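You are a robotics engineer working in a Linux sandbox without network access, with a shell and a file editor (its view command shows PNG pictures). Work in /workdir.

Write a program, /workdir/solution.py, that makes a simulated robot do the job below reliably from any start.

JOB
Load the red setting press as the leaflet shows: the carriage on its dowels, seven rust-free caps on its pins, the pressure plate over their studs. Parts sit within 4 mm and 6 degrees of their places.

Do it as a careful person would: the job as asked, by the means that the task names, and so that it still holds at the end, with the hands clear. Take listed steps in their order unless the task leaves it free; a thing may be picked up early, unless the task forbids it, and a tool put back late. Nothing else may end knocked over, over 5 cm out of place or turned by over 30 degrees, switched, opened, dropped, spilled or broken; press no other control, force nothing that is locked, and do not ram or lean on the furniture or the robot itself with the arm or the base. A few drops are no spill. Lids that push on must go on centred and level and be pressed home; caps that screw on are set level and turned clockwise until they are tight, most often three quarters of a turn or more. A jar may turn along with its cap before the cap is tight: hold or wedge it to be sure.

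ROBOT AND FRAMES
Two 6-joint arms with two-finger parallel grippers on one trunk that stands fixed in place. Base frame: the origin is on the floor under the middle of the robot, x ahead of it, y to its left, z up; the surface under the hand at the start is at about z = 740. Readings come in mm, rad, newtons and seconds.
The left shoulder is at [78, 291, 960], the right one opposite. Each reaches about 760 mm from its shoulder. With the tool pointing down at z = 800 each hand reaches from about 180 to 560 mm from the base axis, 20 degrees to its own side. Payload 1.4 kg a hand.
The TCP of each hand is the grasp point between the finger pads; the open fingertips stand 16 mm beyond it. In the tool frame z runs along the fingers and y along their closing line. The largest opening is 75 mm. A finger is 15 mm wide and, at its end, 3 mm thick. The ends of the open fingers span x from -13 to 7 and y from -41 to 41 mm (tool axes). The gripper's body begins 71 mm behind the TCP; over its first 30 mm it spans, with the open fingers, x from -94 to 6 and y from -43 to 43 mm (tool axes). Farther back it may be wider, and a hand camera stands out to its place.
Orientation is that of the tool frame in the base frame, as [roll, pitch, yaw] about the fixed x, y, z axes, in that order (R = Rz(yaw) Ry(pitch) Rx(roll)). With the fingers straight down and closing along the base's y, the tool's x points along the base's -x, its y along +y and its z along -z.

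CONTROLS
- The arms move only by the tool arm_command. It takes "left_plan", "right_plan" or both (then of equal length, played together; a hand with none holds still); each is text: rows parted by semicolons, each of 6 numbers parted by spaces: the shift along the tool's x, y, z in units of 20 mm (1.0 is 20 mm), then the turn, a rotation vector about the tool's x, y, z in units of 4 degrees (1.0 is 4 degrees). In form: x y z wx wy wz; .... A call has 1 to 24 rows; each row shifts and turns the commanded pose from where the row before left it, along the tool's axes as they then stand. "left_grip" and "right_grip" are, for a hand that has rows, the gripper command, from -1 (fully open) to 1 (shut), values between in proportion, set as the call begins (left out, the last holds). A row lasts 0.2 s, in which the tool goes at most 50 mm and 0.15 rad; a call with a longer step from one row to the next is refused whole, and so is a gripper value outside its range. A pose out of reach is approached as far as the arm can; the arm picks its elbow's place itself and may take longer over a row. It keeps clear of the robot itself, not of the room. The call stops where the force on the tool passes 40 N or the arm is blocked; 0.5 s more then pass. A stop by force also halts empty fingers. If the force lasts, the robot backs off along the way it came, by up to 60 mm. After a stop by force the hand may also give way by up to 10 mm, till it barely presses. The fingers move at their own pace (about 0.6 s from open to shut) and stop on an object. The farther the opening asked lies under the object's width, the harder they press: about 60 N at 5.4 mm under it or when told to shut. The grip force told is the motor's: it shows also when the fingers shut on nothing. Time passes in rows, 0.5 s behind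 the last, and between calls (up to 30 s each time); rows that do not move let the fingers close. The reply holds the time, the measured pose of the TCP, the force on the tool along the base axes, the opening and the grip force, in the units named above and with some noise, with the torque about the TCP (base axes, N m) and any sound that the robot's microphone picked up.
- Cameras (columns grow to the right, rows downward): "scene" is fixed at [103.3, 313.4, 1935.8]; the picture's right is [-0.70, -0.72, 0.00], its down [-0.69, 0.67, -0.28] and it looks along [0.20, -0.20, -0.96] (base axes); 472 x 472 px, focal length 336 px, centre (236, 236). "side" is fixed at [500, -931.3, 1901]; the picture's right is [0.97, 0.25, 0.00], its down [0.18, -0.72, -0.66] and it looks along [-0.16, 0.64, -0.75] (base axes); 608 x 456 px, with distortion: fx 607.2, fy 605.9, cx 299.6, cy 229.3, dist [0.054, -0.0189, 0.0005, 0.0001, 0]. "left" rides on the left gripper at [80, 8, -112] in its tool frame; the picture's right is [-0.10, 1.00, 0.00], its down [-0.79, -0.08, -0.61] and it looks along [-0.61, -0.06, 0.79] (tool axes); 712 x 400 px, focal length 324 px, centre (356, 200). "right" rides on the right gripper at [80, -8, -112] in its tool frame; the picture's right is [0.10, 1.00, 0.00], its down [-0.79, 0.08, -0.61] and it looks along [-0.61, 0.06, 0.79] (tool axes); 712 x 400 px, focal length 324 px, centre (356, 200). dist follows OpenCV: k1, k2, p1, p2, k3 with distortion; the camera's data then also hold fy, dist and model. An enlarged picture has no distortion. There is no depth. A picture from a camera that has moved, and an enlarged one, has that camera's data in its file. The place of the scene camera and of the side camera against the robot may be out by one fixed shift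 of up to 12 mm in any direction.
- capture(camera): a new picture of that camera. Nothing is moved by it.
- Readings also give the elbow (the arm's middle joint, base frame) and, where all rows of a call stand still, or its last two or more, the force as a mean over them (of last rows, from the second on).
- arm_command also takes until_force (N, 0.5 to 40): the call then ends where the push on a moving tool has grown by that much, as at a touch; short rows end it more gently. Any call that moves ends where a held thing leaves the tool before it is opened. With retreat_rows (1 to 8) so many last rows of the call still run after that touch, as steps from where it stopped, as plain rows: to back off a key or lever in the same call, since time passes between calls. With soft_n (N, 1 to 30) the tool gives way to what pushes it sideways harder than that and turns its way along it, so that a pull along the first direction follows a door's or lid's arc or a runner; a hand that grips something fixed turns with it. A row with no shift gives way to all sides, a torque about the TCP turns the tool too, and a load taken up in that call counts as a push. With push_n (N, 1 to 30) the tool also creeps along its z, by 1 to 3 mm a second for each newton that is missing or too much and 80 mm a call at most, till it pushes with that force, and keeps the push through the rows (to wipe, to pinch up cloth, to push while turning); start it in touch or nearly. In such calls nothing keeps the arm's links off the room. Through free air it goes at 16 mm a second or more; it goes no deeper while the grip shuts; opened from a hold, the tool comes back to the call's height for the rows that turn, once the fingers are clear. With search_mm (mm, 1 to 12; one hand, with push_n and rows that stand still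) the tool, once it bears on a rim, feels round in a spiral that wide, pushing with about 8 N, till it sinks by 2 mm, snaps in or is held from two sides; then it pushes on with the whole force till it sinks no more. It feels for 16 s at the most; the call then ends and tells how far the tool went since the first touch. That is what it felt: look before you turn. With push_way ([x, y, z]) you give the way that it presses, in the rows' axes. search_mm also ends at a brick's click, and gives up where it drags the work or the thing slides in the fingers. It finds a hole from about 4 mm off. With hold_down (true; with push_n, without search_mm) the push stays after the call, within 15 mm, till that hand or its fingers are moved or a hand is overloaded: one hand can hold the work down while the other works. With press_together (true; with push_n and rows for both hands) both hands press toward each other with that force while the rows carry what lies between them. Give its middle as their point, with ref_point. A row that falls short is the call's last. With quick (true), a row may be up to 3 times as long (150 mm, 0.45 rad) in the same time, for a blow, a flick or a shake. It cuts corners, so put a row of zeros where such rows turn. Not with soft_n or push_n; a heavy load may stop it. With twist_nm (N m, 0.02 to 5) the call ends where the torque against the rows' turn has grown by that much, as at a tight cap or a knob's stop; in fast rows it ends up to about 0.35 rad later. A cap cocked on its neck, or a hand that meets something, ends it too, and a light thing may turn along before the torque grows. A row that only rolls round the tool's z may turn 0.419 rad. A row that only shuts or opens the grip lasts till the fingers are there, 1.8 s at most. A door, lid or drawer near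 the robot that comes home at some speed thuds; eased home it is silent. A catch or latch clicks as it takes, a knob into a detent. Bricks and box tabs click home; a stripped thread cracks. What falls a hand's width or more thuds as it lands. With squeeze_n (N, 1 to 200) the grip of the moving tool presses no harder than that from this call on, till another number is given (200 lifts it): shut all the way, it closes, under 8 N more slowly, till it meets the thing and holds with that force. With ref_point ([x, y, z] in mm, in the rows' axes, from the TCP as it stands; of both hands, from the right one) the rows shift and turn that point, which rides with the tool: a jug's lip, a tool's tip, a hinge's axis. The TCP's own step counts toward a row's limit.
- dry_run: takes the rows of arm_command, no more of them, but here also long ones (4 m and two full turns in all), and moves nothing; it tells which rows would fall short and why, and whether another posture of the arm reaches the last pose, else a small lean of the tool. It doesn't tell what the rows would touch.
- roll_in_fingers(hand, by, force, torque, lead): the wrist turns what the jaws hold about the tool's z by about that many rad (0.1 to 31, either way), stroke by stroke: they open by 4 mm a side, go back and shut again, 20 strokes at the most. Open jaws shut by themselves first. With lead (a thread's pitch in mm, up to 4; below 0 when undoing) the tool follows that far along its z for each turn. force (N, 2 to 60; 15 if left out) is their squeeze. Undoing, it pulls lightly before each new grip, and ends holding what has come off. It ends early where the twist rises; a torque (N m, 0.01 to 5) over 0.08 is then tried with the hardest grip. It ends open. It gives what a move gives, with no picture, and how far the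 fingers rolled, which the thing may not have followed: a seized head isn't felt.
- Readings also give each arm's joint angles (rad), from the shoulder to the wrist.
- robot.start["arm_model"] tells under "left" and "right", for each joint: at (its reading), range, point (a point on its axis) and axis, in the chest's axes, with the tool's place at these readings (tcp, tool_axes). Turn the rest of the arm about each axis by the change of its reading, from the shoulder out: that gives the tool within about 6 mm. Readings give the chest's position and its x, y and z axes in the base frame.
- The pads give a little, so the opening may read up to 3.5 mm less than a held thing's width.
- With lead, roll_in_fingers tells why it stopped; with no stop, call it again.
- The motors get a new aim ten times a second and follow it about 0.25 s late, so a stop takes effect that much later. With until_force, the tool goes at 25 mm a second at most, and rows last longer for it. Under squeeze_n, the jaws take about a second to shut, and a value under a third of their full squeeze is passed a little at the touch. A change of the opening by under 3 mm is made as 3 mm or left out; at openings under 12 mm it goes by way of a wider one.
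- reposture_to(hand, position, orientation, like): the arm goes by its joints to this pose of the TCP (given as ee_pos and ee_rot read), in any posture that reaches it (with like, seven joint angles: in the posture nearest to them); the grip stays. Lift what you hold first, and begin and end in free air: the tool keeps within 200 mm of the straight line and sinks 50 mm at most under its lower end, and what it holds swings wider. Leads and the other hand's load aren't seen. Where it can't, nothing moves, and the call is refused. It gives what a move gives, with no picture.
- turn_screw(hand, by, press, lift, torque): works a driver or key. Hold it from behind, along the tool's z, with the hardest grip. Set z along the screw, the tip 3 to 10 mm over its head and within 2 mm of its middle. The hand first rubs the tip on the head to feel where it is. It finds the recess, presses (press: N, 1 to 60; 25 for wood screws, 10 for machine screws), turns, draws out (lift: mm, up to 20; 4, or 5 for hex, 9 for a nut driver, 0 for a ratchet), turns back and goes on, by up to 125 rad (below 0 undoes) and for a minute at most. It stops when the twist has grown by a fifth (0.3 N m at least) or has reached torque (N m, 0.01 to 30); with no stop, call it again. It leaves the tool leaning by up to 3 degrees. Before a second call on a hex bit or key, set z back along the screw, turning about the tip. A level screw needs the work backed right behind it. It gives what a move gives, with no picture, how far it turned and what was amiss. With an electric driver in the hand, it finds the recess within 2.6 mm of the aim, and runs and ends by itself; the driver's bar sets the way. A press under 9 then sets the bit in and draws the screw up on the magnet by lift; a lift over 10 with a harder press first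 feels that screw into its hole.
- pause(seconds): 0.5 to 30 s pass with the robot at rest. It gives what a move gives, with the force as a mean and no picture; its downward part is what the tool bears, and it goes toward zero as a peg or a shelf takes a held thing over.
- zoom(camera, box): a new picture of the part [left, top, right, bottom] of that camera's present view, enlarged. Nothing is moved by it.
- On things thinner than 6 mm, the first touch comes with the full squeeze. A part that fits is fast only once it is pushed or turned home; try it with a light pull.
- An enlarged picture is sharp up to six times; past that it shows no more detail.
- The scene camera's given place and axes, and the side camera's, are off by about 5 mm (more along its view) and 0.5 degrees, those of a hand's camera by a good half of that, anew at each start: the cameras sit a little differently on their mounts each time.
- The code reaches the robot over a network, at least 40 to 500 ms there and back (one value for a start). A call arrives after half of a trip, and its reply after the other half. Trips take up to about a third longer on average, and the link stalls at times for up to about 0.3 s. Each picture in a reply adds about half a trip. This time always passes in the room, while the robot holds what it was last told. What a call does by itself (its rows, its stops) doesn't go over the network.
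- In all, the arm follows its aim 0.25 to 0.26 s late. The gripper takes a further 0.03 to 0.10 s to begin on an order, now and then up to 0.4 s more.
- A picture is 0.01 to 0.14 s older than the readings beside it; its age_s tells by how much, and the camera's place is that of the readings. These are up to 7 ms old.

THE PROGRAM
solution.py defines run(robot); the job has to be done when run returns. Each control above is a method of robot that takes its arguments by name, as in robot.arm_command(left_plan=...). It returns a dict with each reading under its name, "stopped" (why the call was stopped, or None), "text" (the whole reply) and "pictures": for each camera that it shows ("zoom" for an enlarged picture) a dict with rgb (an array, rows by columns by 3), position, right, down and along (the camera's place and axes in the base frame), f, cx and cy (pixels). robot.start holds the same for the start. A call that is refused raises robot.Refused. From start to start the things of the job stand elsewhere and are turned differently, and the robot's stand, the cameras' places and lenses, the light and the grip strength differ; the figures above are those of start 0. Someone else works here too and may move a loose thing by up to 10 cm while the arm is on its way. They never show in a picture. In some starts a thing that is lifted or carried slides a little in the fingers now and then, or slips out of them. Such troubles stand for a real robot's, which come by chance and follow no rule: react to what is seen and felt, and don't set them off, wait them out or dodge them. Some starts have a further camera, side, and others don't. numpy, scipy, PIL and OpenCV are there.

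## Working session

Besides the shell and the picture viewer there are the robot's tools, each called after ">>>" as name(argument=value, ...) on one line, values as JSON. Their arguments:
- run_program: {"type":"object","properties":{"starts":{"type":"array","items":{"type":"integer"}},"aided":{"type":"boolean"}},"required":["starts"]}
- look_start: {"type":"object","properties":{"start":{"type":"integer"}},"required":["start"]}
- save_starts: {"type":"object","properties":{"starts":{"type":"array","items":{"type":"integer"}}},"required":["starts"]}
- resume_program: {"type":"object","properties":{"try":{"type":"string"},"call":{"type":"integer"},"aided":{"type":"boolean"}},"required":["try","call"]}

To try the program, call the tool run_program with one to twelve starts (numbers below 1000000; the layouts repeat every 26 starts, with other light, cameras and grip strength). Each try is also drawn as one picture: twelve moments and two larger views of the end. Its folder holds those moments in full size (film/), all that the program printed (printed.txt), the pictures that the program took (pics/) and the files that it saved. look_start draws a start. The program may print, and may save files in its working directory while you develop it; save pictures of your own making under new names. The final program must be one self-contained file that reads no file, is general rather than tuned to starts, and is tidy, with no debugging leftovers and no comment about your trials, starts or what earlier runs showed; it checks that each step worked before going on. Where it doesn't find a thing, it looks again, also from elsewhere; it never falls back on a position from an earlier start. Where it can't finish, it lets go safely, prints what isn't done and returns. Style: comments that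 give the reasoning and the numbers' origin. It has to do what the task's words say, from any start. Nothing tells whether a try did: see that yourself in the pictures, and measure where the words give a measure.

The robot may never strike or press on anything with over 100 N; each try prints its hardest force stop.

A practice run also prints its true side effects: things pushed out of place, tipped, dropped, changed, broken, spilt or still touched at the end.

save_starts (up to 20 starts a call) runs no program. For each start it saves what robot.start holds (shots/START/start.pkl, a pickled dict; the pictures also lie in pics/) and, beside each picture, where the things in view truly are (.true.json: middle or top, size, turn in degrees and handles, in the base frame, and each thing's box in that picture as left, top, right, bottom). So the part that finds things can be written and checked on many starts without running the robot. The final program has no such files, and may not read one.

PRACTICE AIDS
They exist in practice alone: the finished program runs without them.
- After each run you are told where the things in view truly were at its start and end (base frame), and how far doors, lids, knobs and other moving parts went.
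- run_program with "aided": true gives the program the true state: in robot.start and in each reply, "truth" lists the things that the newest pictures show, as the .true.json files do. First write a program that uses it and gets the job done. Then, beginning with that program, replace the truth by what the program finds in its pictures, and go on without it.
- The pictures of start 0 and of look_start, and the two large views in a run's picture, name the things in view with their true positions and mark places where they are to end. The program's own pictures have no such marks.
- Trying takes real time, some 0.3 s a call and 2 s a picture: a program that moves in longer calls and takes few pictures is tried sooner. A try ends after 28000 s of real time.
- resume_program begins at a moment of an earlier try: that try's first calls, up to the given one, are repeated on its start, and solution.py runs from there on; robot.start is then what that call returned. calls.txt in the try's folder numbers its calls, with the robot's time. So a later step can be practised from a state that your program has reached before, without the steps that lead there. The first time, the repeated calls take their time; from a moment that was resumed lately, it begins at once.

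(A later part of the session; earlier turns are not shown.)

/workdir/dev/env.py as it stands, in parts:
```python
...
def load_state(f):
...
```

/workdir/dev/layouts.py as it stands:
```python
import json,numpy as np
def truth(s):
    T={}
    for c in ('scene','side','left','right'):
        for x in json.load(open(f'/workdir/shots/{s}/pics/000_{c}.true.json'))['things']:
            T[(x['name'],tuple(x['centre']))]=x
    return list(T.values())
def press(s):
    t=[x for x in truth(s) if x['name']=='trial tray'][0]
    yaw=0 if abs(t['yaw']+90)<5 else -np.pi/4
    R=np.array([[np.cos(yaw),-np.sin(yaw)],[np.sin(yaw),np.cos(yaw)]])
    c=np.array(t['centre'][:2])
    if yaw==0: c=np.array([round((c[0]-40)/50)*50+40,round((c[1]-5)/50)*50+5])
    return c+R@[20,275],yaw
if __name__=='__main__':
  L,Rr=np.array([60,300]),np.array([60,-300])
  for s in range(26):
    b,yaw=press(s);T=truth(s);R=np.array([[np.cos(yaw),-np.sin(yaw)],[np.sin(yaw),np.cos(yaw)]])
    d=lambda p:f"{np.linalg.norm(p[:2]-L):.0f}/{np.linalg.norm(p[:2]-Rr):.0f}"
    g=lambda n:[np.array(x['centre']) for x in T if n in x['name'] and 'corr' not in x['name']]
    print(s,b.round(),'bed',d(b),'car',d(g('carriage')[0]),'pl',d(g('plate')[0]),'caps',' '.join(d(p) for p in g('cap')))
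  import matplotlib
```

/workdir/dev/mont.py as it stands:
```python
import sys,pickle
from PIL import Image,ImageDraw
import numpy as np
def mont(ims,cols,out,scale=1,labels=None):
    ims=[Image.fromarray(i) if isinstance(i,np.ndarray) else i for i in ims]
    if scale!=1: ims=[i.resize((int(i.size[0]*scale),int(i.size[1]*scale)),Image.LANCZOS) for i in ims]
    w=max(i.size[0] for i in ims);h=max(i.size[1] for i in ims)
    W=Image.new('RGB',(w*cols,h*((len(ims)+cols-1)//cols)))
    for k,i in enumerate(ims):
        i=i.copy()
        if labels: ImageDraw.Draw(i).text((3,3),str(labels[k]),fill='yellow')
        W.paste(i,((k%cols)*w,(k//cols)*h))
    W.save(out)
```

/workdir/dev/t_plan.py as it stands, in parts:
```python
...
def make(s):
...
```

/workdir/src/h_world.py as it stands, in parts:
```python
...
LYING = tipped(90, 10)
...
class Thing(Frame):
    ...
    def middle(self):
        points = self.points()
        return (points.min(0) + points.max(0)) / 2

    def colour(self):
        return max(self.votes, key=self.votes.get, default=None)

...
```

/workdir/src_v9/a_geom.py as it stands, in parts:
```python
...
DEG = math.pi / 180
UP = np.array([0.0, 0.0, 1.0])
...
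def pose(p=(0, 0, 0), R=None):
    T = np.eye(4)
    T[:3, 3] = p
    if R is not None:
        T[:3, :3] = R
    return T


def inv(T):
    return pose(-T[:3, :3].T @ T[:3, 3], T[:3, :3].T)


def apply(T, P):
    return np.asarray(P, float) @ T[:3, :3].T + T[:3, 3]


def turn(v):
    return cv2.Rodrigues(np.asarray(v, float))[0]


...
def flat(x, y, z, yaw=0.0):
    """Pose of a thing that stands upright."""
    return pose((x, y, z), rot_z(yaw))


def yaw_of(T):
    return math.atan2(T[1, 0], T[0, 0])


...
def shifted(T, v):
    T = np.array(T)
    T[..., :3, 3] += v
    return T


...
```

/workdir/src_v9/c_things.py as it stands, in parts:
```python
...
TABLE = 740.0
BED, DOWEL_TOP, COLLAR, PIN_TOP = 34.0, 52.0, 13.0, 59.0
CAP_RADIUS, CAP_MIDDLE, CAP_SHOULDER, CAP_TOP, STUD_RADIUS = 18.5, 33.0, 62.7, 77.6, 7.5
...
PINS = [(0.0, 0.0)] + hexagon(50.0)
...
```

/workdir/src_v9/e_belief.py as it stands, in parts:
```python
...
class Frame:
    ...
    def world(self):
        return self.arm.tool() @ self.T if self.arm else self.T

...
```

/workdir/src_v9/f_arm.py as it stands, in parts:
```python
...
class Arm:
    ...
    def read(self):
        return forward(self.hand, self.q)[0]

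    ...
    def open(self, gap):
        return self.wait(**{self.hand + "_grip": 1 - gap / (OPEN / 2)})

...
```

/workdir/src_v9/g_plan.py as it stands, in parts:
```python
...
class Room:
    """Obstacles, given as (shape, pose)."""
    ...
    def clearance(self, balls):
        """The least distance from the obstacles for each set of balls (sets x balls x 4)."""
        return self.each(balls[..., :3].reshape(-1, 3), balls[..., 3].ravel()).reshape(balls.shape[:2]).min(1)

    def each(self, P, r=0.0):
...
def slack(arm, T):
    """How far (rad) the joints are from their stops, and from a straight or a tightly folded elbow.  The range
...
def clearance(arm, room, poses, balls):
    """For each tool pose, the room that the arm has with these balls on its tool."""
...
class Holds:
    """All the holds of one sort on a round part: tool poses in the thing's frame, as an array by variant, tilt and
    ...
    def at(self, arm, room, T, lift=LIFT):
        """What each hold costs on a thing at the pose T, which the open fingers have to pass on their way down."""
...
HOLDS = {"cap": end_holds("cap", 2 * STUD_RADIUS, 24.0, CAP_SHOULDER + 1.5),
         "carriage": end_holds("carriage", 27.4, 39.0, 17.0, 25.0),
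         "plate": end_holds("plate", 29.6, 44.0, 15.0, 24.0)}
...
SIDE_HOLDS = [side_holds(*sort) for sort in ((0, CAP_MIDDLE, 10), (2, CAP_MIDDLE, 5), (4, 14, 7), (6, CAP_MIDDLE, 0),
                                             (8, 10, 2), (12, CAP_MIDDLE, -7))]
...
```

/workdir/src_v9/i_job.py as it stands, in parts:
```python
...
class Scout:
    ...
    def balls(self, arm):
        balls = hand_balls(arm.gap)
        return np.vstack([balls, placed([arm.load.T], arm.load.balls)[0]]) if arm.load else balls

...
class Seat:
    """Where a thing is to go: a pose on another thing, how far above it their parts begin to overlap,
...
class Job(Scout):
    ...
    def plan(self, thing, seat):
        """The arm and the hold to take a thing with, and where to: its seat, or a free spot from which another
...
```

>>> run_program(starts=[1005,1031,1057,1021,1047,1012,1013,1014,1015,1016,1017,1018], aided=true)

```text
start 1005: the program ran to its end; ended at 1178 s after 550 calls; force stops 0; side effects: none; picture: runs/037_start1005/film.png
truly, at the start (base frame, mm): setting carriage middle [614.0, 40.0, 769.0], turned 41.0 degrees; blue datum cap middle [333.0, -663.0, 779.0], turned -61.0 degrees; olive trial cap middle [322.0, -123.0, 779.0], turned -28.0 degrees; bright trial cap middle [223.0, -279.0, 779.0], turned -164.0 degrees; olive trial cap middle [462.0, -596.0, 779.0], turned -75.0 degrees; bright trial cap middle [146.0, -515.0, 779.0], turned -179.0 degrees; olive trial cap middle [212.0, -593.0, 779.0], turned -12.0 degrees; bright trial cap middle [60.0, -469.0, 779.0], turned 57.0 degrees; pressure plate middle [737.0, -101.0, 758.0], turned 124.0 degrees; corroded trial cap middle [244.0, -405.0, 785.0], turned -135.0 degrees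; trial tray middle [244.0, -449.0, 755.0], turned -135.0 degrees; laundry crate middle [-67.0, -774.0, 775.0], turned -135.0 degrees; two-way radio middle [403.0, -856.0, 832.0], turned -150.0 degrees
truly, at the end (base frame, mm): setting carriage middle [450.0, -265.0, 803.0], turned -135.0 degrees; olive trial cap middle [435.0, -217.0, 826.0], turned -112.0 degrees; bright trial cap middle [485.0, -230.0, 826.0], turned 108.0 degrees; olive trial cap middle [496.0, -278.0, 826.0], turned -30.0 degrees; bright trial cap middle [462.0, -313.0, 826.0], turned 156.0 degrees; olive trial cap middle [414.0, -300.0, 826.0], turned 103.0 degrees; bright trial cap middle [402.0, -252.0, 826.0], turned -109.0 degrees; pressure plate middle [450.0, -265.0, 867.0], turned 105.0 degrees; laundry crate middle [-67.0, -774.0, 775.0], turned -135.0 degrees; corroded trial cap middle [244.0, -405.0, 785.0], turned -135.0 degrees; trial tray middle [244.0, -449.0, 755.0], turned -135.0 degrees
The press is loaded.
MB 361 real 1592 cpu 292

start 1031: the program ran to its end; ended at 1160 s after 519 calls; force stops 0; side effects: none; picture: runs/037_start1031/film.png
truly, at the start (base frame, mm): setting carriage middle [614.0, 40.0, 769.0], turned 41.0 degrees; blue datum cap middle [333.0, -663.0, 779.0], turned -61.0 degrees; olive trial cap middle [322.0, -122.0, 779.0], turned -28.0 degrees; bright trial cap middle [223.0, -279.0, 779.0], turned -164.0 degrees; olive trial cap middle [462.0, -596.0, 779.0], turned -75.0 degrees; bright trial cap middle [146.0, -515.0, 779.0], turned -178.0 degrees; olive trial cap middle [212.0, -593.0, 779.0], turned -12.0 degrees; bright trial cap middle [60.0, -469.0, 779.0], turned 57.0 degrees; pressure plate middle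 [737.0, -101.0, 758.0], turned 124.0 degrees; corroded trial cap middle [244.0, -404.0, 785.0], turned -135.0 degrees; trial tray middle [244.0, -449.0, 755.0], turned -135.0 degrees; laundry crate middle [-67.0, -774.0, 775.0], turned -135.0 degrees; two-way radio middle [403.0, -856.0, 832.0], turned -150.0 degrees
truly, at the end (base frame, mm): setting carriage middle [449.0, -265.0, 803.0], turned -135.0 degrees; blue datum cap middle [448.0, -264.0, 826.0], turned -6.0 degrees; olive trial cap middle [435.0, -217.0, 826.0], turned -113.0 degrees; bright trial cap middle [483.0, -229.0, 826.0], turned 102.0 degrees; olive trial cap middle [496.0, -278.0, 826.0], turned -26.0 degrees; bright trial cap middle [460.0, -313.0, 826.0], turned 157.0 degrees; olive trial cap middle [413.0, -299.0, 826.0], turned 123.0 degrees; bright trial cap middle [401.0, -251.0, 826.0], turned -95.0 degrees; pressure plate middle [448.0, -264.0, 867.0], turned 45.0 degrees; laundry crate middle [-67.0, -774.0, 775.0], turned -135.0 degrees; corroded trial cap middle [244.0, -404.0, 785.0], turned -135.0 degrees; trial tray middle [244.0, -449.0, 755.0], turned -135.0 degrees
The press is loaded.
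MB 379 real 1701 cpu 345

start 1057: the program ran to its end; ended at 1818 s after 624 calls; force stops 0; side effects: none; picture: runs/037_start1057/film.png
truly, at the start (base frame, mm): setting carriage middle [614.0, 40.0, 769.0], turned 41.0 degrees; blue datum cap middle [333.0, -663.0, 779.0], turned -61.0 degrees; olive trial cap middle [322.0, -123.0, 779.0], turned -28.0 degrees; bright trial cap middle [223.0, -279.0, 779.0], turned -164.0 degrees; olive trial cap middle [462.0, -596.0, 779.0], turned -75.0 degrees; bright trial cap middle [146.0, -515.0, 779.0], turned -179.0 degrees; olive trial cap middle [212.0, -593.0, 779.0], turned -12.0 degrees; bright trial cap middle [60.0, -469.0, 779.0], turned 57.0 degrees; pressure plate middle [737.0, -101.0, 758.0], turned 124.0 degrees; corroded trial cap middle [244.0, -405.0, 785.0], turned -135.0 degrees; trial tray middle [244.0, -449.0, 755.0], turned -135.0 degrees; laundry crate middle [-67.0, -774.0, 775.0], turned -135.0 degrees
truly, at the end (base frame, mm): setting carriage middle [450.0, -265.0, 803.0], turned -135.0 degrees; blue datum cap middle [449.0, -266.0, 826.0], turned -6.0 degrees; olive trial cap middle [436.0, -219.0, 826.0], turned -114.0 degrees; bright trial cap middle [484.0, -231.0, 826.0], turned 102.0 degrees; olive trial cap middle [497.0, -279.0, 826.0], turned -32.0 degrees; bright trial cap middle [462.0, -313.0, 826.0], turned 158.0 degrees; olive trial cap middle [413.0, -300.0, 826.0], turned 104.0 degrees; bright trial cap middle [402.0, -254.0, 826.0], turned -109.0 degrees; pressure plate middle [821.0, -108.0, 758.0], turned 127.0 degrees; laundry crate middle [-67.0, -774.0, 775.0], turned -135.0 degrees; corroded trial cap middle [244.0, -405.0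, 785.0], turned -135.0 degrees; trial tray middle [244.0, -449.0, 755.0], turned -135.0 degrees
Stopped: the plate is out of reach. Not in place: the pressure plate.
MB 367 real 1876 cpu 425

start 1021: the program ran to its end; ended at 989 s after 465 calls; force stops 0; side effects: none; picture: runs/037_start1021/film.png
truly, at the start (base frame, mm): setting carriage middle [573.0, 23.0, 769.0], turned -88.0 degrees; blue datum cap middle [394.0, -543.0, 779.0], turned 45.0 degrees; olive trial cap middle [336.0, -614.0, 779.0], turned 133.0 degrees; bright trial cap middle [253.0, -403.0, 779.0], turned -117.0 degrees; olive trial cap middle [104.0, -588.0, 779.0], turned 28.0 degrees; bright trial cap middle [296.0, -225.0, 779.0], turned 82.0 degrees; olive trial cap middle [58.0, -513.0, 779.0], turned 97.0 degrees; bright trial cap middle [404.0, -635.0, 779.0], turned -7.0 degrees; pressure plate middle [692.0, -175.0, 758.0], turned -23.0 degrees; corroded trial cap middle [208.0, -440.0, 785.0], turned -135.0 degrees; trial tray middle [208.0, -485.0, 755.0], turned -135.0 degrees
truly, at the end (base frame, mm): setting carriage middle [414.0, -300.0, 803.0], turned -135.0 degrees; blue datum cap middle [415.0, -299.0, 826.0], turned -61.0 degrees; olive trial cap middle [462.0, -313.0, 826.0], turned 126.0 degrees; bright trial cap middle [367.0, -288.0, 826.0], turned 88.0 degrees; olive trial cap middle [379.0, -334.0, 826.0], turned -22.0 degrees; bright trial cap middle [450.0, -264.0, 826.0], turned 166.0 degrees; olive trial cap middle [401.0, -252.0, 826.0], turned -96.0 degrees; bright trial cap middle [427.0, -348.0, 826.0], turned 7.0 degrees; pressure plate middle [415.0, -300.0, 867.0], turned -75.0 degrees; corroded trial cap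 middle [208.0, -440.0, 785.0], turned -135.0 degrees; trial tray middle [208.0, -485.0, 755.0], turned -135.0 degrees; laundry crate middle [-103.0, -810.0, 775.0], turned -135.0 degrees
The press is loaded.
MB 381 real 1579 cpu 292

start 1047: the program ran to its end; ended at 723 s after 398 calls; force stops 0; side effects: none; picture: runs/037_start1047/film.png
truly, at the start (base frame, mm): setting carriage middle [573.0, 22.0, 769.0], turned -88.0 degrees; blue datum cap middle [394.0, -543.0, 779.0], turned 45.0 degrees; olive trial cap middle [336.0, -614.0, 779.0], turned 133.0 degrees; bright trial cap middle [253.0, -403.0, 779.0], turned -117.0 degrees; olive trial cap middle [104.0, -588.0, 779.0], turned 28.0 degrees; bright trial cap middle [296.0, -225.0, 779.0], turned 82.0 degrees; olive trial cap middle [58.0, -513.0, 779.0], turned 97.0 degrees; bright trial cap middle [404.0, -635.0, 779.0], turned -7.0 degrees; pressure plate middle [692.0, -175.0, 758.0], turned -23.0 degrees; corroded trial cap middle [208.0, -440.0, 785.0], turned -135.0 degrees; trial tray middle [208.0, -485.0, 755.0], turned -135.0 degrees
truly, at the end (base frame, mm): setting carriage middle [414.0, -300.0, 803.0], turned -135.0 degrees; blue datum cap middle [414.0, -300.0, 826.0], turned -60.0 degrees; olive trial cap middle [461.0, -313.0, 826.0], turned 149.0 degrees; bright trial cap middle [364.0, -287.0, 826.0], turned 89.0 degrees; olive trial cap middle [378.0, -336.0, 826.0], turned -7.0 degrees; bright trial cap middle [449.0, -264.0, 826.0], turned 177.0 degrees; olive trial cap middle [400.0, -253.0, 826.0], turned 83.0 degrees; bright trial cap middle [427.0, -349.0, 826.0], turned -2.0 degrees; pressure plate middle [414.0, -302.0, 867.0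], turned -75.0 degrees; corroded trial cap middle [208.0, -440.0, 785.0], turned -135.0 degrees; trial tray middle [208.0, -485.0, 755.0], turned -135.0 degrees; laundry crate middle [-103.0, -810.0, 775.0], turned -135.0 degrees
The press is loaded.
MB 356 real 1309 cpu 204

start 1012: the program ran to its end; ended at 894 s after 403 calls; force stops 0; side effects: none; picture: runs/037_start1012/film.png
truly, at the start (base frame, mm): setting carriage middle [249.0, 251.0, 769.0], turned -81.0 degrees; blue datum cap middle [558.0, -195.0, 779.0], turned -151.0 degrees; olive trial cap middle [231.0, -233.0, 779.0], turned -144.0 degrees; bright trial cap middle [573.0, -320.0, 779.0], turned -59.0 degrees; olive trial cap middle [348.0, -416.0, 779.0], turned -125.0 degrees; bright trial cap middle [228.0, -84.0, 779.0], turned 134.0 degrees; olive trial cap middle [251.0, -165.0, 779.0], turned -170.0 degrees; bright trial cap middle [538.0, -453.0, 779.0], turned -175.0 degrees; pressure plate middle [414.0, 365.0, 758.0], turned -89.0 degrees; corroded trial cap middle [358.0, -263.0, 785.0], turned -90.0 degrees; trial tray middle [390.0, -295.0, 755.0], turned -90.0 degrees
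truly, at the end (base frame, mm): setting carriage middle [405.0, -21.0, 803.0], turned -90.0 degrees; olive trial cap middle [361.0, 4.0, 826.0], turned -125.0 degrees; bright trial cap middle [405.0, 28.0, 826.0], turned -19.0 degrees; olive trial cap middle [405.0, -72.0, 826.0], turned -144.0 degrees; bright trial cap middle [362.0, -47.0, 826.0], turned -171.0 degrees; olive trial cap middle [447.0, 5.0, 826.0], turned -127.0 degrees; bright trial cap middle [448.0, -45.0, 826.0], turned -125.0 degrees; pressure plate middle [405.0, -21.0, 867.0], turned 150.0 degrees
The press is loaded.
MB 345 real 1164 cpu 154

start 1013: the program ran to its end; ended at 718 s after 373 calls; force stops 0; side effects: none; picture: runs/037_start1013/film.png
truly, at the start (base frame, mm): setting carriage middle [291.0, 390.0, 769.0], turned -17.0 degrees; blue datum cap middle [577.0, -210.0, 779.0], turned -65.0 degrees; olive trial cap middle [331.0, -45.0, 779.0], turned -84.0 degrees; bright trial cap middle [256.0, 5.0, 779.0], turned -53.0 degrees; olive trial cap middle [419.0, -321.0, 779.0], turned 136.0 degrees; bright trial cap middle [239.0, 74.0, 779.0], turned -16.0 degrees; olive trial cap middle [524.0, -52.0, 779.0], turned -20.0 degrees; bright trial cap middle [226.0, -147.0, 779.0], turned 175.0 degrees; pressure plate middle [488.0, 547.0, 758.0], turned 166.0 degrees; laundry crate middle [400.0, -595.0, 775.0], turned -90.0 degrees; corroded trial cap middle [359.0, -113.0, 785.0], turned -90.0 degrees; trial tray middle [390.0, -145.0, 755.0], turned -90.0 degrees
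truly, at the end (base frame, mm): setting carriage middle [405.0, 130.0, 803.0], turned -90.0 degrees; blue datum cap middle [404.0, 129.0, 826.0], turned -26.0 degrees; olive trial cap middle [404.0, 80.0, 826.0], turned -116.0 degrees; bright trial cap middle [448.0, 104.0, 826.0], turned 33.0 degrees; olive trial cap middle [447.0, 155.0, 826.0], turned -115.0 degrees; bright trial cap middle [405.0, 180.0, 826.0], turned 110.0 degrees; olive trial cap middle [361.0, 154.0, 826.0], turned -60.0 degrees; bright trial cap middle [362.0, 106.0, 826.0], turned -55.0 degrees; pressure plate middle [405.0, 131.0, 867.0], turned 150.0 degrees
The press is loaded.
MB 374 real 1186 cpu 170

start 1014: the program ran to its end; ended at 881 s after 422 calls; force stops 0; side effects: none; picture: runs/037_start1014/film.png
truly, at the start (base frame, mm): setting carriage middle [296.0, 318.0, 769.0], turned -109.0 degrees; blue datum cap middle [350.0, -358.0, 779.0], turned -175.0 degrees; olive trial cap middle [370.0, -148.0, 779.0], turned 72.0 degrees; bright trial cap middle [221.0, -303.0, 779.0], turned 175.0 degrees; olive trial cap middle [271.0, -67.0, 779.0], turned 29.0 degrees; bright trial cap middle [578.0, -237.0, 779.0], turned 65.0 degrees; olive trial cap middle [262.0, -403.0, 779.0], turned -65.0 degrees; bright trial cap middle [247.0, -148.0, 779.0], turned -43.0 degrees; pressure plate middle [501.0, 421.0, 758.0], turned 63.0 degrees; corroded trial cap middle [358.0, -213.0, 785.0], turned -90.0 degrees; trial tray middle [390.0, -245.0, 755.0], turned -90.0 degrees; laundry crate middle [400.0, -695.0, 775.0], turned -90.0 degrees
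truly, at the end (base frame, mm): setting carriage middle [405.0, 29.0, 803.0], turned -90.0 degrees; blue datum cap middle [406.0, 28.0, 826.0], turned -47.0 degrees; olive trial cap middle [361.0, 53.0, 826.0], turned 11.0 degrees; bright trial cap middle [362.0, 6.0, 826.0], turned -56.0 degrees; olive trial cap middle [448.0, 55.0, 826.0], turned 68.0 degrees; bright trial cap middle [406.0, 78.0, 826.0], turned 102.0 degrees; olive trial cap middle [407.0, -22.0, 826.0], turned 96.0 degrees; bright trial cap middle [447.0, 4.0, 826.0], turned 6.0 degrees; pressure plate middle [405.0, 29.0, 867.0], turned -30.0 degrees
The press is loaded.
MB 373 real 1262 cpu 177

start 1015: the program ran to its end; ended at 757 s after 366 calls; force stops 0; side effects: none; picture: runs/037_start1015/film.png
truly, at the start (base frame, mm): setting carriage middle [405.0, 390.0, 769.0], turned 173.0 degrees; blue datum cap middle [556.0, -56.0, 779.0], turned -82.0 degrees; olive trial cap middle [329.0, 139.0, 779.0], turned 137.0 degrees; bright trial cap middle [335.0, -176.0, 779.0], turned -123.0 degrees; olive trial cap middle [443.0, -56.0, 779.0], turned 88.0 degrees; bright trial cap middle [499.0, -302.0, 779.0], turned -165.0 degrees; olive trial cap middle [662.0, -90.0, 779.0], turned -110.0 degrees; bright trial cap middle [323.0, 4.0, 779.0], turned 57.0 degrees; pressure plate middle [588.0, 446.0, 758.0], turned -77.0 degrees; laundry crate middle [500.0, -595.0, 775.0], turned -90.0 degrees; corroded trial cap middle [459.0, -114.0, 785.0], turned -90.0 degrees; trial tray middle [490.0, -146.0, 755.0], turned -90.0 degrees
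truly, at the end (base frame, mm): setting carriage middle [505.0, 130.0, 803.0], turned -90.0 degrees; blue datum cap middle [505.0, 129.0, 826.0], turned -114.0 degrees; olive trial cap middle [547.0, 156.0, 826.0], turned -143.0 degrees; bright trial cap middle [505.0, 179.0, 826.0], turned -77.0 degrees; olive trial cap middle [504.0, 79.0, 826.0], turned 34.0 degrees; bright trial cap middle [462.0, 104.0, 826.0], turned -155.0 degrees; olive trial cap middle [462.0, 153.0, 826.0], turned -84.0 degrees; bright trial cap middle [548.0, 105.0, 826.0], turned 137.0 degrees; pressure plate middle [506.0, 130.0, 867.0], turned -90.0 degrees
The press is loaded.
MB 357 real 1149 cpu 163

start 1016: the program ran to its end; ended at 835 s after 387 calls; force stops 0; side effects: none; picture: runs/037_start1016/film.png
truly, at the start (base frame, mm): setting carriage middle [304.0, 259.0, 769.0], turned -157.0 degrees; blue datum cap middle [501.0, -191.0, 779.0], turned -64.0 degrees; olive trial cap middle [261.0, -117.0, 779.0], turned -140.0 degrees; bright trial cap middle [605.0, -293.0, 779.0], turned -49.0 degrees; olive trial cap middle [216.0, -215.0, 779.0], turned -179.0 degrees; bright trial cap middle [252.0, -454.0, 779.0], turned 112.0 degrees; olive trial cap middle [457.0, -416.0, 779.0], turned 162.0 degrees; bright trial cap middle [348.0, -192.0, 779.0], turned -25.0 degrees; pressure plate middle [540.0, 307.0, 758.0], turned 125.0 degrees; corroded trial cap middle [358.0, -263.0, 785.0], turned -90.0 degrees; trial tray middle [390.0, -295.0, 755.0], turned -90.0 degrees
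truly, at the end (base frame, mm): setting carriage middle [405.0, -20.0, 803.0], turned -90.0 degrees; olive trial cap middle [447.0, 6.0, 826.0], turned -100.0 degrees; bright trial cap middle [448.0, -46.0, 826.0], turned -18.0 degrees; olive trial cap middle [361.0, 4.0, 826.0], turned -25.0 degrees; bright trial cap middle [406.0, 29.0, 826.0], turned -88.0 degrees; olive trial cap middle [404.0, -69.0, 826.0], turned -118.0 degrees; bright trial cap middle [362.0, -46.0, 826.0], turned -134.0 degrees; pressure plate middle [405.0, -21.0, 867.0], turned 90.0 degrees
The press is loaded.
MB 353 real 1411 cpu 226

start 1017: the program ran to its end; ended at 867 s after 430 calls; force stops 0; side effects: none; picture: runs/037_start1017/film.png
truly, at the start (base frame, mm): setting carriage middle [360.0, 410.0, 769.0], turned 74.0 degrees; blue datum cap middle [650.0, -140.0, 779.0], turned -9.0 degrees; olive trial cap middle [309.0, -156.0, 779.0], turned -113.0 degrees; bright trial cap middle [441.0, -145.0, 779.0], turned 172.0 degrees; olive trial cap middle [608.0, -293.0, 779.0], turned -47.0 degrees; bright trial cap middle [278.0, -222.0, 779.0], turned 97.0 degrees; olive trial cap middle [430.0, -357.0, 779.0], turned -170.0 degrees; bright trial cap middle [654.0, -207.0, 779.0], turned 60.0 degrees; pressure plate middle [557.0, 330.0, 758.0], turned -62.0 degrees; corroded trial cap middle [408.0, -213.0, 785.0], turned -90.0 degrees; trial tray middle [440.0, -245.0, 755.0], turned -90.0 degrees; laundry crate middle [450.0, -695.0, 775.0], turned -90.0 degrees
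truly, at the end (base frame, mm): setting carriage middle [455.0, 30.0, 803.0], turned -90.0 degrees; blue datum cap middle [455.0, 30.0, 826.0], turned -58.0 degrees; olive trial cap middle [498.0, 55.0, 826.0], turned -84.0 degrees; bright trial cap middle [413.0, 4.0, 826.0], turned 120.0 degrees; olive trial cap middle [413.0, 55.0, 826.0], turned 3.0 degrees; bright trial cap middle [499.0, 5.0, 826.0], turned 137.0 degrees; olive trial cap middle [455.0, -20.0, 826.0], turned -77.0 degrees; bright trial cap middle [455.0, 80.0, 826.0], turned 86.0 degrees; pressure plate middle [456.0, 30.0, 867.0], turned -89.0 degrees
The press is loaded.
MB 344 real 1280 cpu 185

start 1018: the program ran to its end; ended at 606 s after 329 calls; force stops 0; side effects: none; picture: runs/037_start1018/film.png
truly, at the start (base frame, mm): setting carriage middle [383.0, 650.0, 769.0], turned 109.0 degrees; blue datum cap middle [410.0, -29.0, 785.0], turned -132.0 degrees; olive trial cap middle [289.0, 129.0, 779.0], turned -91.0 degrees; bright trial cap middle [294.0, 185.0, 779.0], turned 2.0 degrees; olive trial cap middle [659.0, 64.0, 779.0], turned -117.0 degrees; bright trial cap middle [314.0, -125.0, 779.0], turned 177.0 degrees; olive trial cap middle [631.0, -55.0, 779.0], turned 33.0 degrees; bright trial cap middle [427.0, -158.0, 779.0], turned -114.0 degrees; pressure plate middle [571.0, 607.0, 758.0], turned -90.0 degrees; laundry crate middle [450.0, -445.0, 775.0], turned -90.0 degrees; trial tray middle [440.0, 5.0, 755.0], turned -90.0 degrees; corroded trial cap middle [408.0, 36.0, 785.0], turned -90.0 degrees
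truly, at the end (base frame, mm): setting carriage middle [455.0, 280.0, 803.0], turned -90.0 degrees; blue datum cap middle [454.0, 280.0, 826.0], turned -92.0 degrees; olive trial cap middle [497.0, 303.0, 826.0], turned 29.0 degrees; bright trial cap middle [497.0, 254.0, 826.0], turned -68.0 degrees; olive trial cap middle [411.0, 304.0, 826.0], turned -67.0 degrees; bright trial cap middle [456.0, 329.0, 826.0], turned -125.0 degrees; olive trial cap middle [454.0, 230.0, 826.0], turned -7.0 degrees; bright trial cap middle [412.0, 255.0, 826.0], turned -125.0 degrees; pressure plate middle [455.0, 279.0, 867.0], turned -90.0 degrees
The press is loaded.
MB 357 real 1041 cpu 149
```

```bash
cd /workdir; grep -v "  pic" runs/037_start1057/log.txt | awk '/plate/{f=1} f' | grep -n "plate\|DRAW\|TROUBLE\|MISSED" | cut -c1-190 | head -50; echo; grep "MISSED" runs/037_start1057/log.txt | cut -c1-150; echo == 1005; grep -v "  pic" runs/037_start1005/log.txt | grep "TROUBLE\|CAUGHT\|SOUND\|relay\|DRAW\|found\|DOUBT\|plan brigh" | cut -c1-170
```

```text
1:[24]   found plate15 0.96 [ 88.9 322.3   0.2] yaw 79.2 lean 0.0
124:[359] plan plate15 [ 88.4 321.9  -0.1] yaw 79.2 lean 0.2 cost inf
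125:[362] inspected plate15 True [ 88.3 321.9  -0.1] yaw 79.2 lean 0.2 TRUE pressu [737.0, -101.0, 758.0] y124.0 t0
126:[362] plan plate15 [ 88.3 321.9  -0.1] yaw 79.2 lean 0.2 cost inf
127:[362] DRAW plate15
128:[364] inspected plate15 True [ 88.3 321.9  -0.1] yaw 79.2 lean 0.2 TRUE pressu [737.0, -101.0, 758.0] y124.0 t0
130:[368]   found plate24 0.91 [152.6 376.7   0.1] yaw 82.0 lean 0.0
131:[368] TROUBLE the plate is not where it was
132:[368] plan plate24 [152.6 376.7   0.1] yaw 82.0 lean 0.0 cost inf
133:[371] inspected plate24 True [152.2 376.8   0.1] yaw 82.0 lean 0.0 TRUE pressu [821.0, -108.0, 758.0] y127.0 t0
134:[371] plan plate24 [152.2 376.8   0.1] yaw 82.0 lean 0.0 cost inf
135:[371] DRAW plate24
136:[379] inspected plate24 True [152.4 376.9   0. ] yaw 82.1 lean 0.0 TRUE pressu [821.0, -108.0, 758.0] y127.0 t0
137:[379] TROUBLE the plate is out of reach
138:[379] plan plate24 [152.4 376.9   0. ] yaw 82.1 lean 0.0 cost inf
139:[387] inspected plate24 True [152.3 376.8   0. ] yaw 82.0 lean 0.0 TRUE pressu [821.0, -108.0, 758.0] y127.0 t0
140:[387] plan plate24 [152.3 376.8   0. ] yaw 82.0 lean 0.0 cost inf
141:[387] DRAW plate24
142:[396] inspected plate24 True [152.4 376.9  -0. ] yaw 82.0 lean 0.1 TRUE pressu [821.0, -108.0, 758.0] y127.0 t0
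143:[396] TROUBLE the plate is out of reach
144:[396] plan plate24 [152.4 376.9  -0. ] yaw 82.0 lean 0.1 cost inf
145:[404] inspected plate24 True [152.2 376.9  -0. ] yaw 82.0 lean 0.1 TRUE pressu [821.0, -108.0, 758.0] y127.0 t0
146:[404] plan plate24 [152.2 376.9  -0. ] yaw 82.0 lean 0.1 cost inf
147:[404] DRAW plate24
148:[412] inspected plate24 True [152.4 376.9  -0. ] yaw 82.0 lean 0.1 TRUE pressu [821.0, -108.0, 758.0] y127.0 t0
149:[412] TROUBLE the plate is out of reach
150:[412] plan plate24 [152.4 376.9  -0. ] yaw 82.0 lean 0.1 cost inf
151:[421] inspected plate24 True [152.4 376.9  -0. ] yaw 82.0 lean 0.1 TRUE pressu [821.0, -108.0, 758.0] y127.0 t0
152:[421] plan plate24 [152.4 376.9  -0. ] yaw 82.0 lean 0.1 cost inf
153:[421] DRAW plate24
154:[429] inspected plate24 True [152.5 376.9  -0.1] yaw 82.0 lean 0.1 TRUE pressu [821.0, -108.0, 758.0] y127.0 t0
155:[429] TROUBLE the plate is out of reach
156:[429] plan plate24 [152.5 376.9  -0.1] yaw 82.0 lean 0.1 cost inf
157:[437] inspected plate24 True [152.5 376.9  -0.1] yaw 82.0 lean 0.1 TRUE pressu [821.0, -108.0, 758.0] y127.0 t0
158:[437] plan plate24 [152.5 376.9  -0.1] yaw 82.0 lean 0.1 cost inf
159:[437] DRAW plate24
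160:[450] inspected plate24 True [152.6 376.9  -0.1] yaw 82.0 lean 0.1 TRUE pressu [821.0, -108.0, 758.0] y127.0 t0
161:[450] TROUBLE the plate is out of reach
162:[450] plan plate24 [152.6 376.9  -0.1] yaw 82.0 lean 0.1 cost inf
163:[459] inspected plate24 True [152.5 376.9  -0.1] yaw 82.0 lean 0.1 TRUE pressu [821.0, -108.0, 758.0] y127.0 t0
164:[459] plan plate24 [152.5 376.9  -0.1] yaw 82.0 lean 0.1 cost inf
165:[459] DRAW plate24
166:[467] inspected plate24 True [152.6 376.9  -0.1] yaw 82.0 lean 0.1 TRUE pressu [821.0, -108.0, 758.0] y127.0 t0
167:[467] TROUBLE the plate is out of reach
168:[467] plan plate24 [152.6 376.9  -0.1] yaw 82.0 lean 0.1 cost inf
169:[476] inspected plate24 True [152.5 376.9  -0.1] yaw 82.0 lean 0.1 TRUE pressu [821.0, -108.0, 758.0] y127.0 t0
170:[476] plan plate24 [152.5 376.9  -0.1] yaw 82.0 lean 0.1 cost inf
171:[476] DRAW plate24
172:[485] inspected plate24 True [152.6 376.9  -0.2] yaw 82.0 lean 0.1 TRUE pressu [821.0, -108.0, 758.0] y127.0 t0
173:[485] TROUBLE the plate is out of reach

[368]   pic114 right press12:0.97/0.1/3 | no: pla:0.18/0.6/1 MISSED plate15
== 1005
[23]   found tray13 0.91 [ -14.1 -277.7    0.2] yaw 180.0 lean 0.0
[23]   found carri14 0.85 [-99.5 335.5   0.5] yaw 175.9 lean 0.0
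[23]   found plate15 0.96 [ 88.2 322.7   0.2] yaw 79.2 lean 0.0
[23]   found olive16 0.89 [-192.2   11.4   -0. ] yaw 45.4 lean 0.0
[23]   found blue17 0.90 [ 201.4 -367.    -0. ] yaw 45.4 lean 0.0
[23]   found olive18 0.91 [  65.1 -403.8   -0. ] yaw 45.4 lean 0.0
[23]   found rusty19 0.78 [ -46.7 -245.8    6. ] yaw 45.4 lean 0.0
[23]   found brigh20 0.74 [ -38.  -394.9   -0. ] yaw 45.4 lean 0.0
[23]   found brigh21 0.68 [-151.5 -171.5   -0. ] yaw 45.4 lean 0.0
[37] plan carri14 [-99.4 336.2   1. ] yaw 175.8 lean 0.2 cost 11.0 left  tilt 40 head -19 relay [-147.  255.] lean 0
[45] plan carri14 [-99.5 335.8   0.7] yaw 175.8 lean 0.1 cost 11.0 left  tilt 40 head -19 relay [-147.  255.] lean 0
[61]   found cap22 0.66 [-118.8 -144.9   -0.1] yaw 45.1 lean 0.0
[135]   found olive23 0.93 [ 245.3 -225.3    0.1] yaw 44.8 lean 0.1
[288] plan brigh20 [ -38.  -394.2    0.1] yaw 44.8 lean 0.0 cost 0.7 right  tilt 25 head 20 direct
[288] plan brigh21 [-151.  -171.7   -0. ] yaw 44.8 lean 0.0 cost 3.5 right  tilt 30 head 100 direct
[291] plan brigh20 [ -38.  -394.2    0.2] yaw 44.8 lean 0.1 cost 0.7 right  tilt 25 head 20 direct
[319] plan brigh21 [-151.  -171.7   -0. ] yaw 44.8 lean 0.0 cost 3.4 right  tilt 30 head 100 direct
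[322] plan brigh21 [-151.  -171.6   -0. ] yaw 44.8 lean 0.0 cost 3.4 right  tilt 30 head 100 direct
[410]   found brigh24 0.65 [-132.6 -421.3    0.2] yaw 44.8 lean 0.0
[410] plan brigh24 [-132.6 -421.3    0.2] yaw 44.8 lean 0.0 cost 4.5 right  tilt -20 head -90 direct
[412] plan brigh24 [-133.  -422.6    0.3] yaw 44.8 lean 0.0 cost 3.9 right  tilt -15 head -80 direct
[471] DRAW plate15
[489]   found plate25 0.91 [ 59.1 306.1   0. ] yaw 68.8 lean 0.0
[509] TROUBLE the arm was stopped on its way (stopped in row 5 (right hand): the held thing left the tool; the commanded pose is now the measured one)
[512]   found plate26 0.91 [  4.2 272.3   0.1] yaw 71.2 lean 0.0
```

```bash
cd /workdir; ls runs/037_start1005/*.pkl; cat > dev/t_gap.py <<'EOF'
exec(open('/workdir/dev/env.py').read())
j,st=load_state(sorted(glob.glob('/workdir/runs/037_start1005/state*.pkl'))[0]);w=j.world
for a in w.arms: a.load=None
w.things=[t for t in w.things if t.kind!='plate']
caps=[t for t in w.things if t.kind=='cap' and t.seated];cap=caps[-1];cap.seated=False
car=[t for t in w.things if t.kind=='carriage'][0]
Z=LYING[0];print(Z)
mid=w.press.T@flat(-97,-177.5,0)
cap.T=mid@Z;cap.T=shifted(cap.T,np.r_[(mid[:3,3]-cap.middle())[:2],0]);print(cap.middle(),cap.T[:3,2])
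seat=Seat(car,pose((*PINS[4],COLLAR)),46,92.)
p=j.plan(cap,seat);print(p.cost)
for arm in w.arms:
    room=w.room(arm,cap)
    for n,h in enumerate([HOLDS['cap']]+SIDE_HOLDS):
        poses=cap.T@h.poses
        s0=slack(arm,poses);s1=slack(arm,shifted(poses,100*UP));s2=slack(arm,shifted(poses,45*UP))
        i=np.flatnonzero(s0>0.01)
        if not len(i): print(arm.hand,n,'no reach');continue
        c=clearance(arm,room,poses[i],h.balls)
        ok=c>1
        print(arm.hand,n,'reach',len(i),'free',ok.sum(),'best clear',c.max().round(1),'lift100',(s1[i][ok]>.01).sum(),'lift45',(s2[i][ok]>.01).sum(),'finite',np.isfinite(h.at(arm,room,cap.T)).sum())
EOF
python3 dev/t_gap.py
```

```text
runs/037_start1005/ba.pkl
runs/037_start1005/pics.pkl
runs/037_start1005/state509.pkl
[[  0.     0.     1.   -13.  ]
 [  0.     1.     0.     0.99]
 [ -1.     0.     0.    18.39]
 [  0.     0.     0.     1.  ]]
[ 262.18 -323.65  758.39] [ 0.71 -0.7   0.  ]
inf
left 0 no reach
left 1 reach 113 free 0 best clear -10.2 lift100 0 lift45 0 finite 0
left 2 reach 112 free 0 best clear -10.1 lift100 0 lift45 0 finite 0
left 3 reach 118 free 0 best clear -9.1 lift100 0 lift45 0 finite 0
left 4 reach 112 free 0 best clear -8.4 lift100 0 lift45 0 finite 0
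left 5 reach 116 free 0 best clear -5.2 lift100 0 lift45 0 finite 0
left 6 reach 109 free 0 best clear -6.9 lift100 0 lift45 0 finite 0
right 0 reach 135 free 0 best clear -2.4 lift100 0 lift45 0 finite 0
right 1 reach 304 free 0 best clear -4.7 lift100 0 lift45 0 finite 0
right 2 reach 305 free 0 best clear -5.9 lift100 0 lift45 0 finite 0
right 3 reach 325 free 0 best clear -3.5 lift100 0 lift45 0 finite 0
right 4 reach 305 free 0 best clear -4.2 lift100 0 lift45 0 finite 0
right 5 reach 330 free 0 best clear -0.2 lift100 0 lift45 0 finite 0
right 6 reach 304 free 0 best clear -5.2 lift100 0 lift45 0 finite 0
```

```bash
cd /workdir; nproc; cat > dev/t_mc.py <<'EOF'
src=open('/workdir/dev/t_plan.py').read().split("if __name__")[0];exec(src)
def cases(s,n):
    j=make(s);w=j.world;rng=np.random.default_rng(s)
    car=[t for t in w.things if t.kind=='carriage'][0];car.T=w.press.T@pose((0,0,BED));car.seated=True
    caps=[t for t in w.things if t.kind=='cap' and t.colour()!='rusty'];allt=list(w.things);k=0
    while k<n:
        cap=caps[rng.integers(len(caps))];T0=cap.T
        w.things=[t for t in allt if t is cap or t not in caps or rng.random()<.5]
        a=rng.uniform(0,6.283);p=T0[:3,3]*(1,1,0)+TABLE*UP
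        if rng.random()<.4: p=p+rng.random()*(w.press.T[:3,3]+w.press.T[:3,:3]@(-130,0,0)-p)
        T=flat(*p,a)@pose((35,0,0))@LYING[0]
        others=Room([(t.shape,t.world()) for t in w.things if t is not cap])
        free=lambda T:others.each(apply(T,cap.balls[:,:3])).min()>0
        if free(T):
            side=np.cross(UP,T[:3,2])*rng.choice([-1,1])
            for _ in range(int(rng.exponential(20))):
                if not free(shifted(T,2*side)): break
                T=shifted(T,2*side)
            cap.T=T;m=apply(inv(w.press.T),cap.middle())
            if -228<m[0] and m[1]>-548:
                k+=1;yield j,cap,car,m
        cap.T=T0
if __name__=='__main__':
  for s in map(int,sys.argv[1:]):
    bad=[]
    for i,(j,cap,car,m) in enumerate(cases(s,16)):
        w=j.world
        if not any(np.isfinite(h.at(a,w.room(a,cap),cap.T)).any() for h in [HOLDS['cap']]+SIDE_HOLDS for a in w.arms[::-1]):
            bad.append(f"#{i} {m[:2].round()} y{yaw_of(inv(w.press.T)@cap.T@pose(R=turn([0,-1.5708,0])))/DEG:.0f} base{cap.middle()[:2].round()}")
    print(s,len(bad),*bad,flush=True)
EOF
export OMP_NUM_THREADS=1 OPENBLAS_NUM_THREADS=1; seq 0 25 | timeout 570 xargs -P $(nproc) -n 2 python3 dev/t_mc.py 2>&1 | sort -n
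```

```text
2
0 1 #3 [  25. -173.] y5 base[ 430. -143.]
1 0
2 1 #2 [-226. -152.] y122 base[ 179. -172.]
3 0
4 0
5 1 #2 [  12. -172.] y-177 base[417. 158.]
6 1 #10 [ 260. -196.] y-5 base[ 815. -216.]
7 2 #6 [-187. -156.] y159 base[ 162. -296.] #11 [ 160. -214.] y147 base[ 366. -583.]
8 1 #2 [-186.  -71.] y176 base[269.  59.]
9 0
10 2 #11 [-223. -190.] y-164 base[182.  40.] #14 [-150. -214.] y-122 base[255.  16.]
11 1 #2 [ 313. -266.] y-98 base[ 768. -286.]
12 2 #1 [ 259. -226.] y-23 base[ 764. -146.] #15 [ -46. -177.] y-164 base[459. -97.]
13 2 #3 [ 282. -202.] y15 base[ 737. -222.] #9 [ 285. -213.] y9 base[ 740. -233.]
14 2 #6 [ 303. -234.] y-4 base[ 808. -204.] #8 [ 265. -194.] y55 base[ 770. -164.]
15 2 #3 [ 299. -286.] y26 base[ 754. -256.] #11 [ 305. -248.] y-19 base[ 760. -218.]
16 2 #13 [ 273. -232.] y9 base[ 778. -202.] #15 [ 269. -243.] y-17 base[ 774. -213.]
17 3 #2 [-153. -396.] y145 base[  80. -405.] #4 [-176. -399.] y-128 base[  61. -391.] #8 [ -87. -222.] y-15 base[ 249. -329.]
18 6 #3 [-217. -227.] y-96 base[188.   3.] #5 [ 323. -153.] y32 base[728.  77.] #8 [ 312. -244.] y-71 base[717. -14.] #11 [-209. -110.] y176 base[196. 120.] #12 [ 335. -148.] y73 base[740.  82.] #15 [-220. -241.] y94 base[185. -11.]
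19 0
20 4 #0 [ 292. -333.] y-5 base[ 747. -153.] #3 [ 290. -282.] y25 base[ 745. -102.] #7 [ 150. -379.] y163 base[ 605. -199.] #11 [ 201. -222.] y67 base[656. -42.]
21 1 #3 [ 134. -194.] y-47 base[589.  86.]
22 0
23 7 #0 [-157.   38.] y140 base[198. 118.] #1 [-202. -410.] y171 base[ 153. -330.] #2 [-216.  -34.] y-173 base[139.  46.] #7 [-197. -224.] y173 base[ 158. -144.] #8 [-144.   46.] y140 base[211. 126.] #12 [-186.  -74.] y166 base[169.   6.] #14 [-194. -457.] y-160 base[ 161. -377.]
24 2 #6 [-107. -175.] y-32 base[ 298. -195.] #14 [-197.  -36.] y-177 base[208. -56.]
25 4 #1 [ 141. -285.] y100 base[ 546. -155.] #3 [ 365. -334.] y74 base[ 770. -204.] #4 [-134. -187.] y-176 base[271. -57.] #6 [ 142. -287.] y104 base[ 547. -157.]
```

```bash
cd /workdir; cat > dev/t_mc2.py <<'EOF'
exec(open('/workdir/dev/t_mc.py').read().rsplit("if __name__",1)[0])
BAD={0:[3],2:[2],5:[2],6:[10],7:[6,11],8:[2],10:[11,14],11:[2],12:[1,15],13:[3,9],14:[6,8],15:[3,11],16:[13,15],17:[2,4,8],18:[3,5,8,11,12,15],20:[0,3,7,11],21:[3],23:[0,1,2,7,8,12,14],24:[6,14],25:[1,3,4,6]}
def sh(h,d,op=47.0):
    width = 2 * math.sqrt(CAP_RADIUS ** 2 - min(d, 0) ** 2)
    return Holds("cap", width, op, [(0, functools.partial(side_hold, h, d))],[*range(-168, -11, 6), *range(12, 169, 6)])
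def stud(d): return Holds("cap",15,24.0,[(0,functools.partial(side_hold,71,d))],[*range(-120,-11,6),*range(12,121,6)])
V={'stud4':stud(5),'stud0':stud(0),'h6d4':sh(6,4),'h6d-6':sh(6,-6,42),'h47d3':sh(47,3),'h47d-6':sh(47,-6,42),'h20d-7':sh(20,-7,42),'h33d-7':sh(33,-7,42),'h10d2':sh(10,2,43),'h33d0':sh(33,0,43)}
for s in map(int,sys.argv[1:]):
    for i,(j,cap,car,m) in enumerate(cases(s,max(BAD[s])+1)):
        if i not in BAD[s]: continue
        w=j.world;rooms=[w.room(a,cap) for a in w.arms]
        def best(h):
            b=-99
            for a,room in zip(w.arms,rooms):
                P=cap.T@h.poses;k=np.flatnonzero(slack(a,P)>.01)
                if len(k): b=max(b,clearance(a,room,P[k],h.balls).max())
            return b
        ok=[k for k,h in V.items() if any(np.isfinite(h.at(a,r,cap.T)).any() for a,r in zip(w.arms,rooms))]
        low=any(np.isfinite(h.at(a,r,cap.T,45.)).any() for h in [HOLDS['cap']]+SIDE_HOLDS for a,r in zip(w.arms,rooms))
        print(s,i,m[:2].round(),cap.middle()[:2].round(),'old best %.0f'%max(best(h) for h in [HOLDS['cap']]+SIDE_HOLDS),'LOW' if low else '',*ok,flush=True)
EOF
export OMP_NUM_THREADS=1 OPENBLAS_NUM_THREADS=1; echo 0 2 5 6 7 8 10 11 12 13 14 15 16 17 18 20 21 23 24 25 | timeout 570 xargs -P 2 -n 2 python3 dev/t_mc2.py 2>&1 | sort -n
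```

```text
0 3 [  25. -173.] [ 430. -143.] old best 1  stud4 stud0 h6d-6 h20d-7
2 2 [-226. -152.] [ 179. -172.] old best -0 
5 2 [  12. -172.] [417. 158.] old best -1  stud0 h47d-6
6 10 [ 260. -196.] [ 815. -216.] old best -15 
7 11 [ 160. -214.] [ 366. -583.] old best -8 
7 6 [-187. -156.] [ 162. -296.] old best -10 
8 2 [-186.  -71.] [269.  59.] old best -1  h6d-6 h47d-6
10 11 [-223. -190.] [182.  40.] old best 0  h20d-7
10 14 [-150. -214.] [255.  16.] old best -0  stud0 h6d-6
11 2 [ 313. -266.] [ 768. -286.] old best -3  h6d-6 h20d-7
12 1 [ 259. -226.] [ 764. -146.] old best 1  h6d-6
12 15 [ -46. -177.] [459. -97.] old best 1  stud4 stud0 h6d-6 h20d-7 h33d-7
13 3 [ 282. -202.] [ 737. -222.] old best 5  h47d-6
13 9 [ 285. -213.] [ 740. -233.] old best 7 LOW h6d4
14 6 [ 303. -234.] [ 808. -204.] old best -18 
14 8 [ 265. -194.] [ 770. -164.] old best -11 
15 11 [ 305. -248.] [ 760. -218.] old best -3 
15 3 [ 299. -286.] [ 754. -256.] old best -1 
16 13 [ 273. -232.] [ 778. -202.] old best -21 
16 15 [ 269. -243.] [ 774. -213.] old best -4  h6d-6
17 2 [-153. -396.] [  80. -405.] old best -6 
17 4 [-176. -399.] [  61. -391.] old best -25 
17 8 [ -87. -222.] [ 249. -329.] old best -0  h6d-6 h20d-7
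18 11 [-209. -110.] [196. 120.] old best 1 
18 12 [ 335. -148.] [740.  82.] old best -17 
18 15 [-220. -241.] [185. -11.] old best -1 
18 3 [-217. -227.] [188.   3.] old best -1 
18 5 [ 323. -153.] [728.  77.] old best -16 
18 8 [ 312. -244.] [717. -14.] old best -0  h6d-6 h20d-7
20 0 [ 292. -333.] [ 747. -153.] old best -7 
20 11 [ 201. -222.] [656. -42.] old best -1  h6d4 h6d-6
20 3 [ 290. -282.] [ 745. -102.] old best -2 
20 7 [ 150. -379.] [ 605. -199.] old best 1  stud4 stud0 h6d4 h6d-6
21 3 [ 134. -194.] [589.  86.] old best -6 
23 0 [-157.   38.] [198. 118.] old best -1  h20d-7
23 1 [-202. -410.] [ 153. -330.] old best 1 
23 12 [-186.  -74.] [169.   6.] old best -11 
23 14 [-194. -457.] [ 161. -377.] old best -0  h6d-6
23 2 [-216.  -34.] [139.  46.] old best -6 
23 7 [-197. -224.] [ 158. -144.] old best -0 
23 8 [-144.   46.] [211. 126.] old best -3 
24 14 [-197.  -36.] [208. -56.] old best -8 
24 6 [-107. -175.] [ 298. -195.] old best 1  h6d-6
25 1 [ 141. -285.] [ 546. -155.] old best 0  h6d-6 h10d2
25 3 [ 365. -334.] [ 770. -204.] old best -11 
25 4 [-134. -187.] [271. -57.] old best 3 
25 6 [ 142. -287.] [ 547. -157.] old best 2 LOW h6d4 h6d-6 h20d-7 h10d2
```

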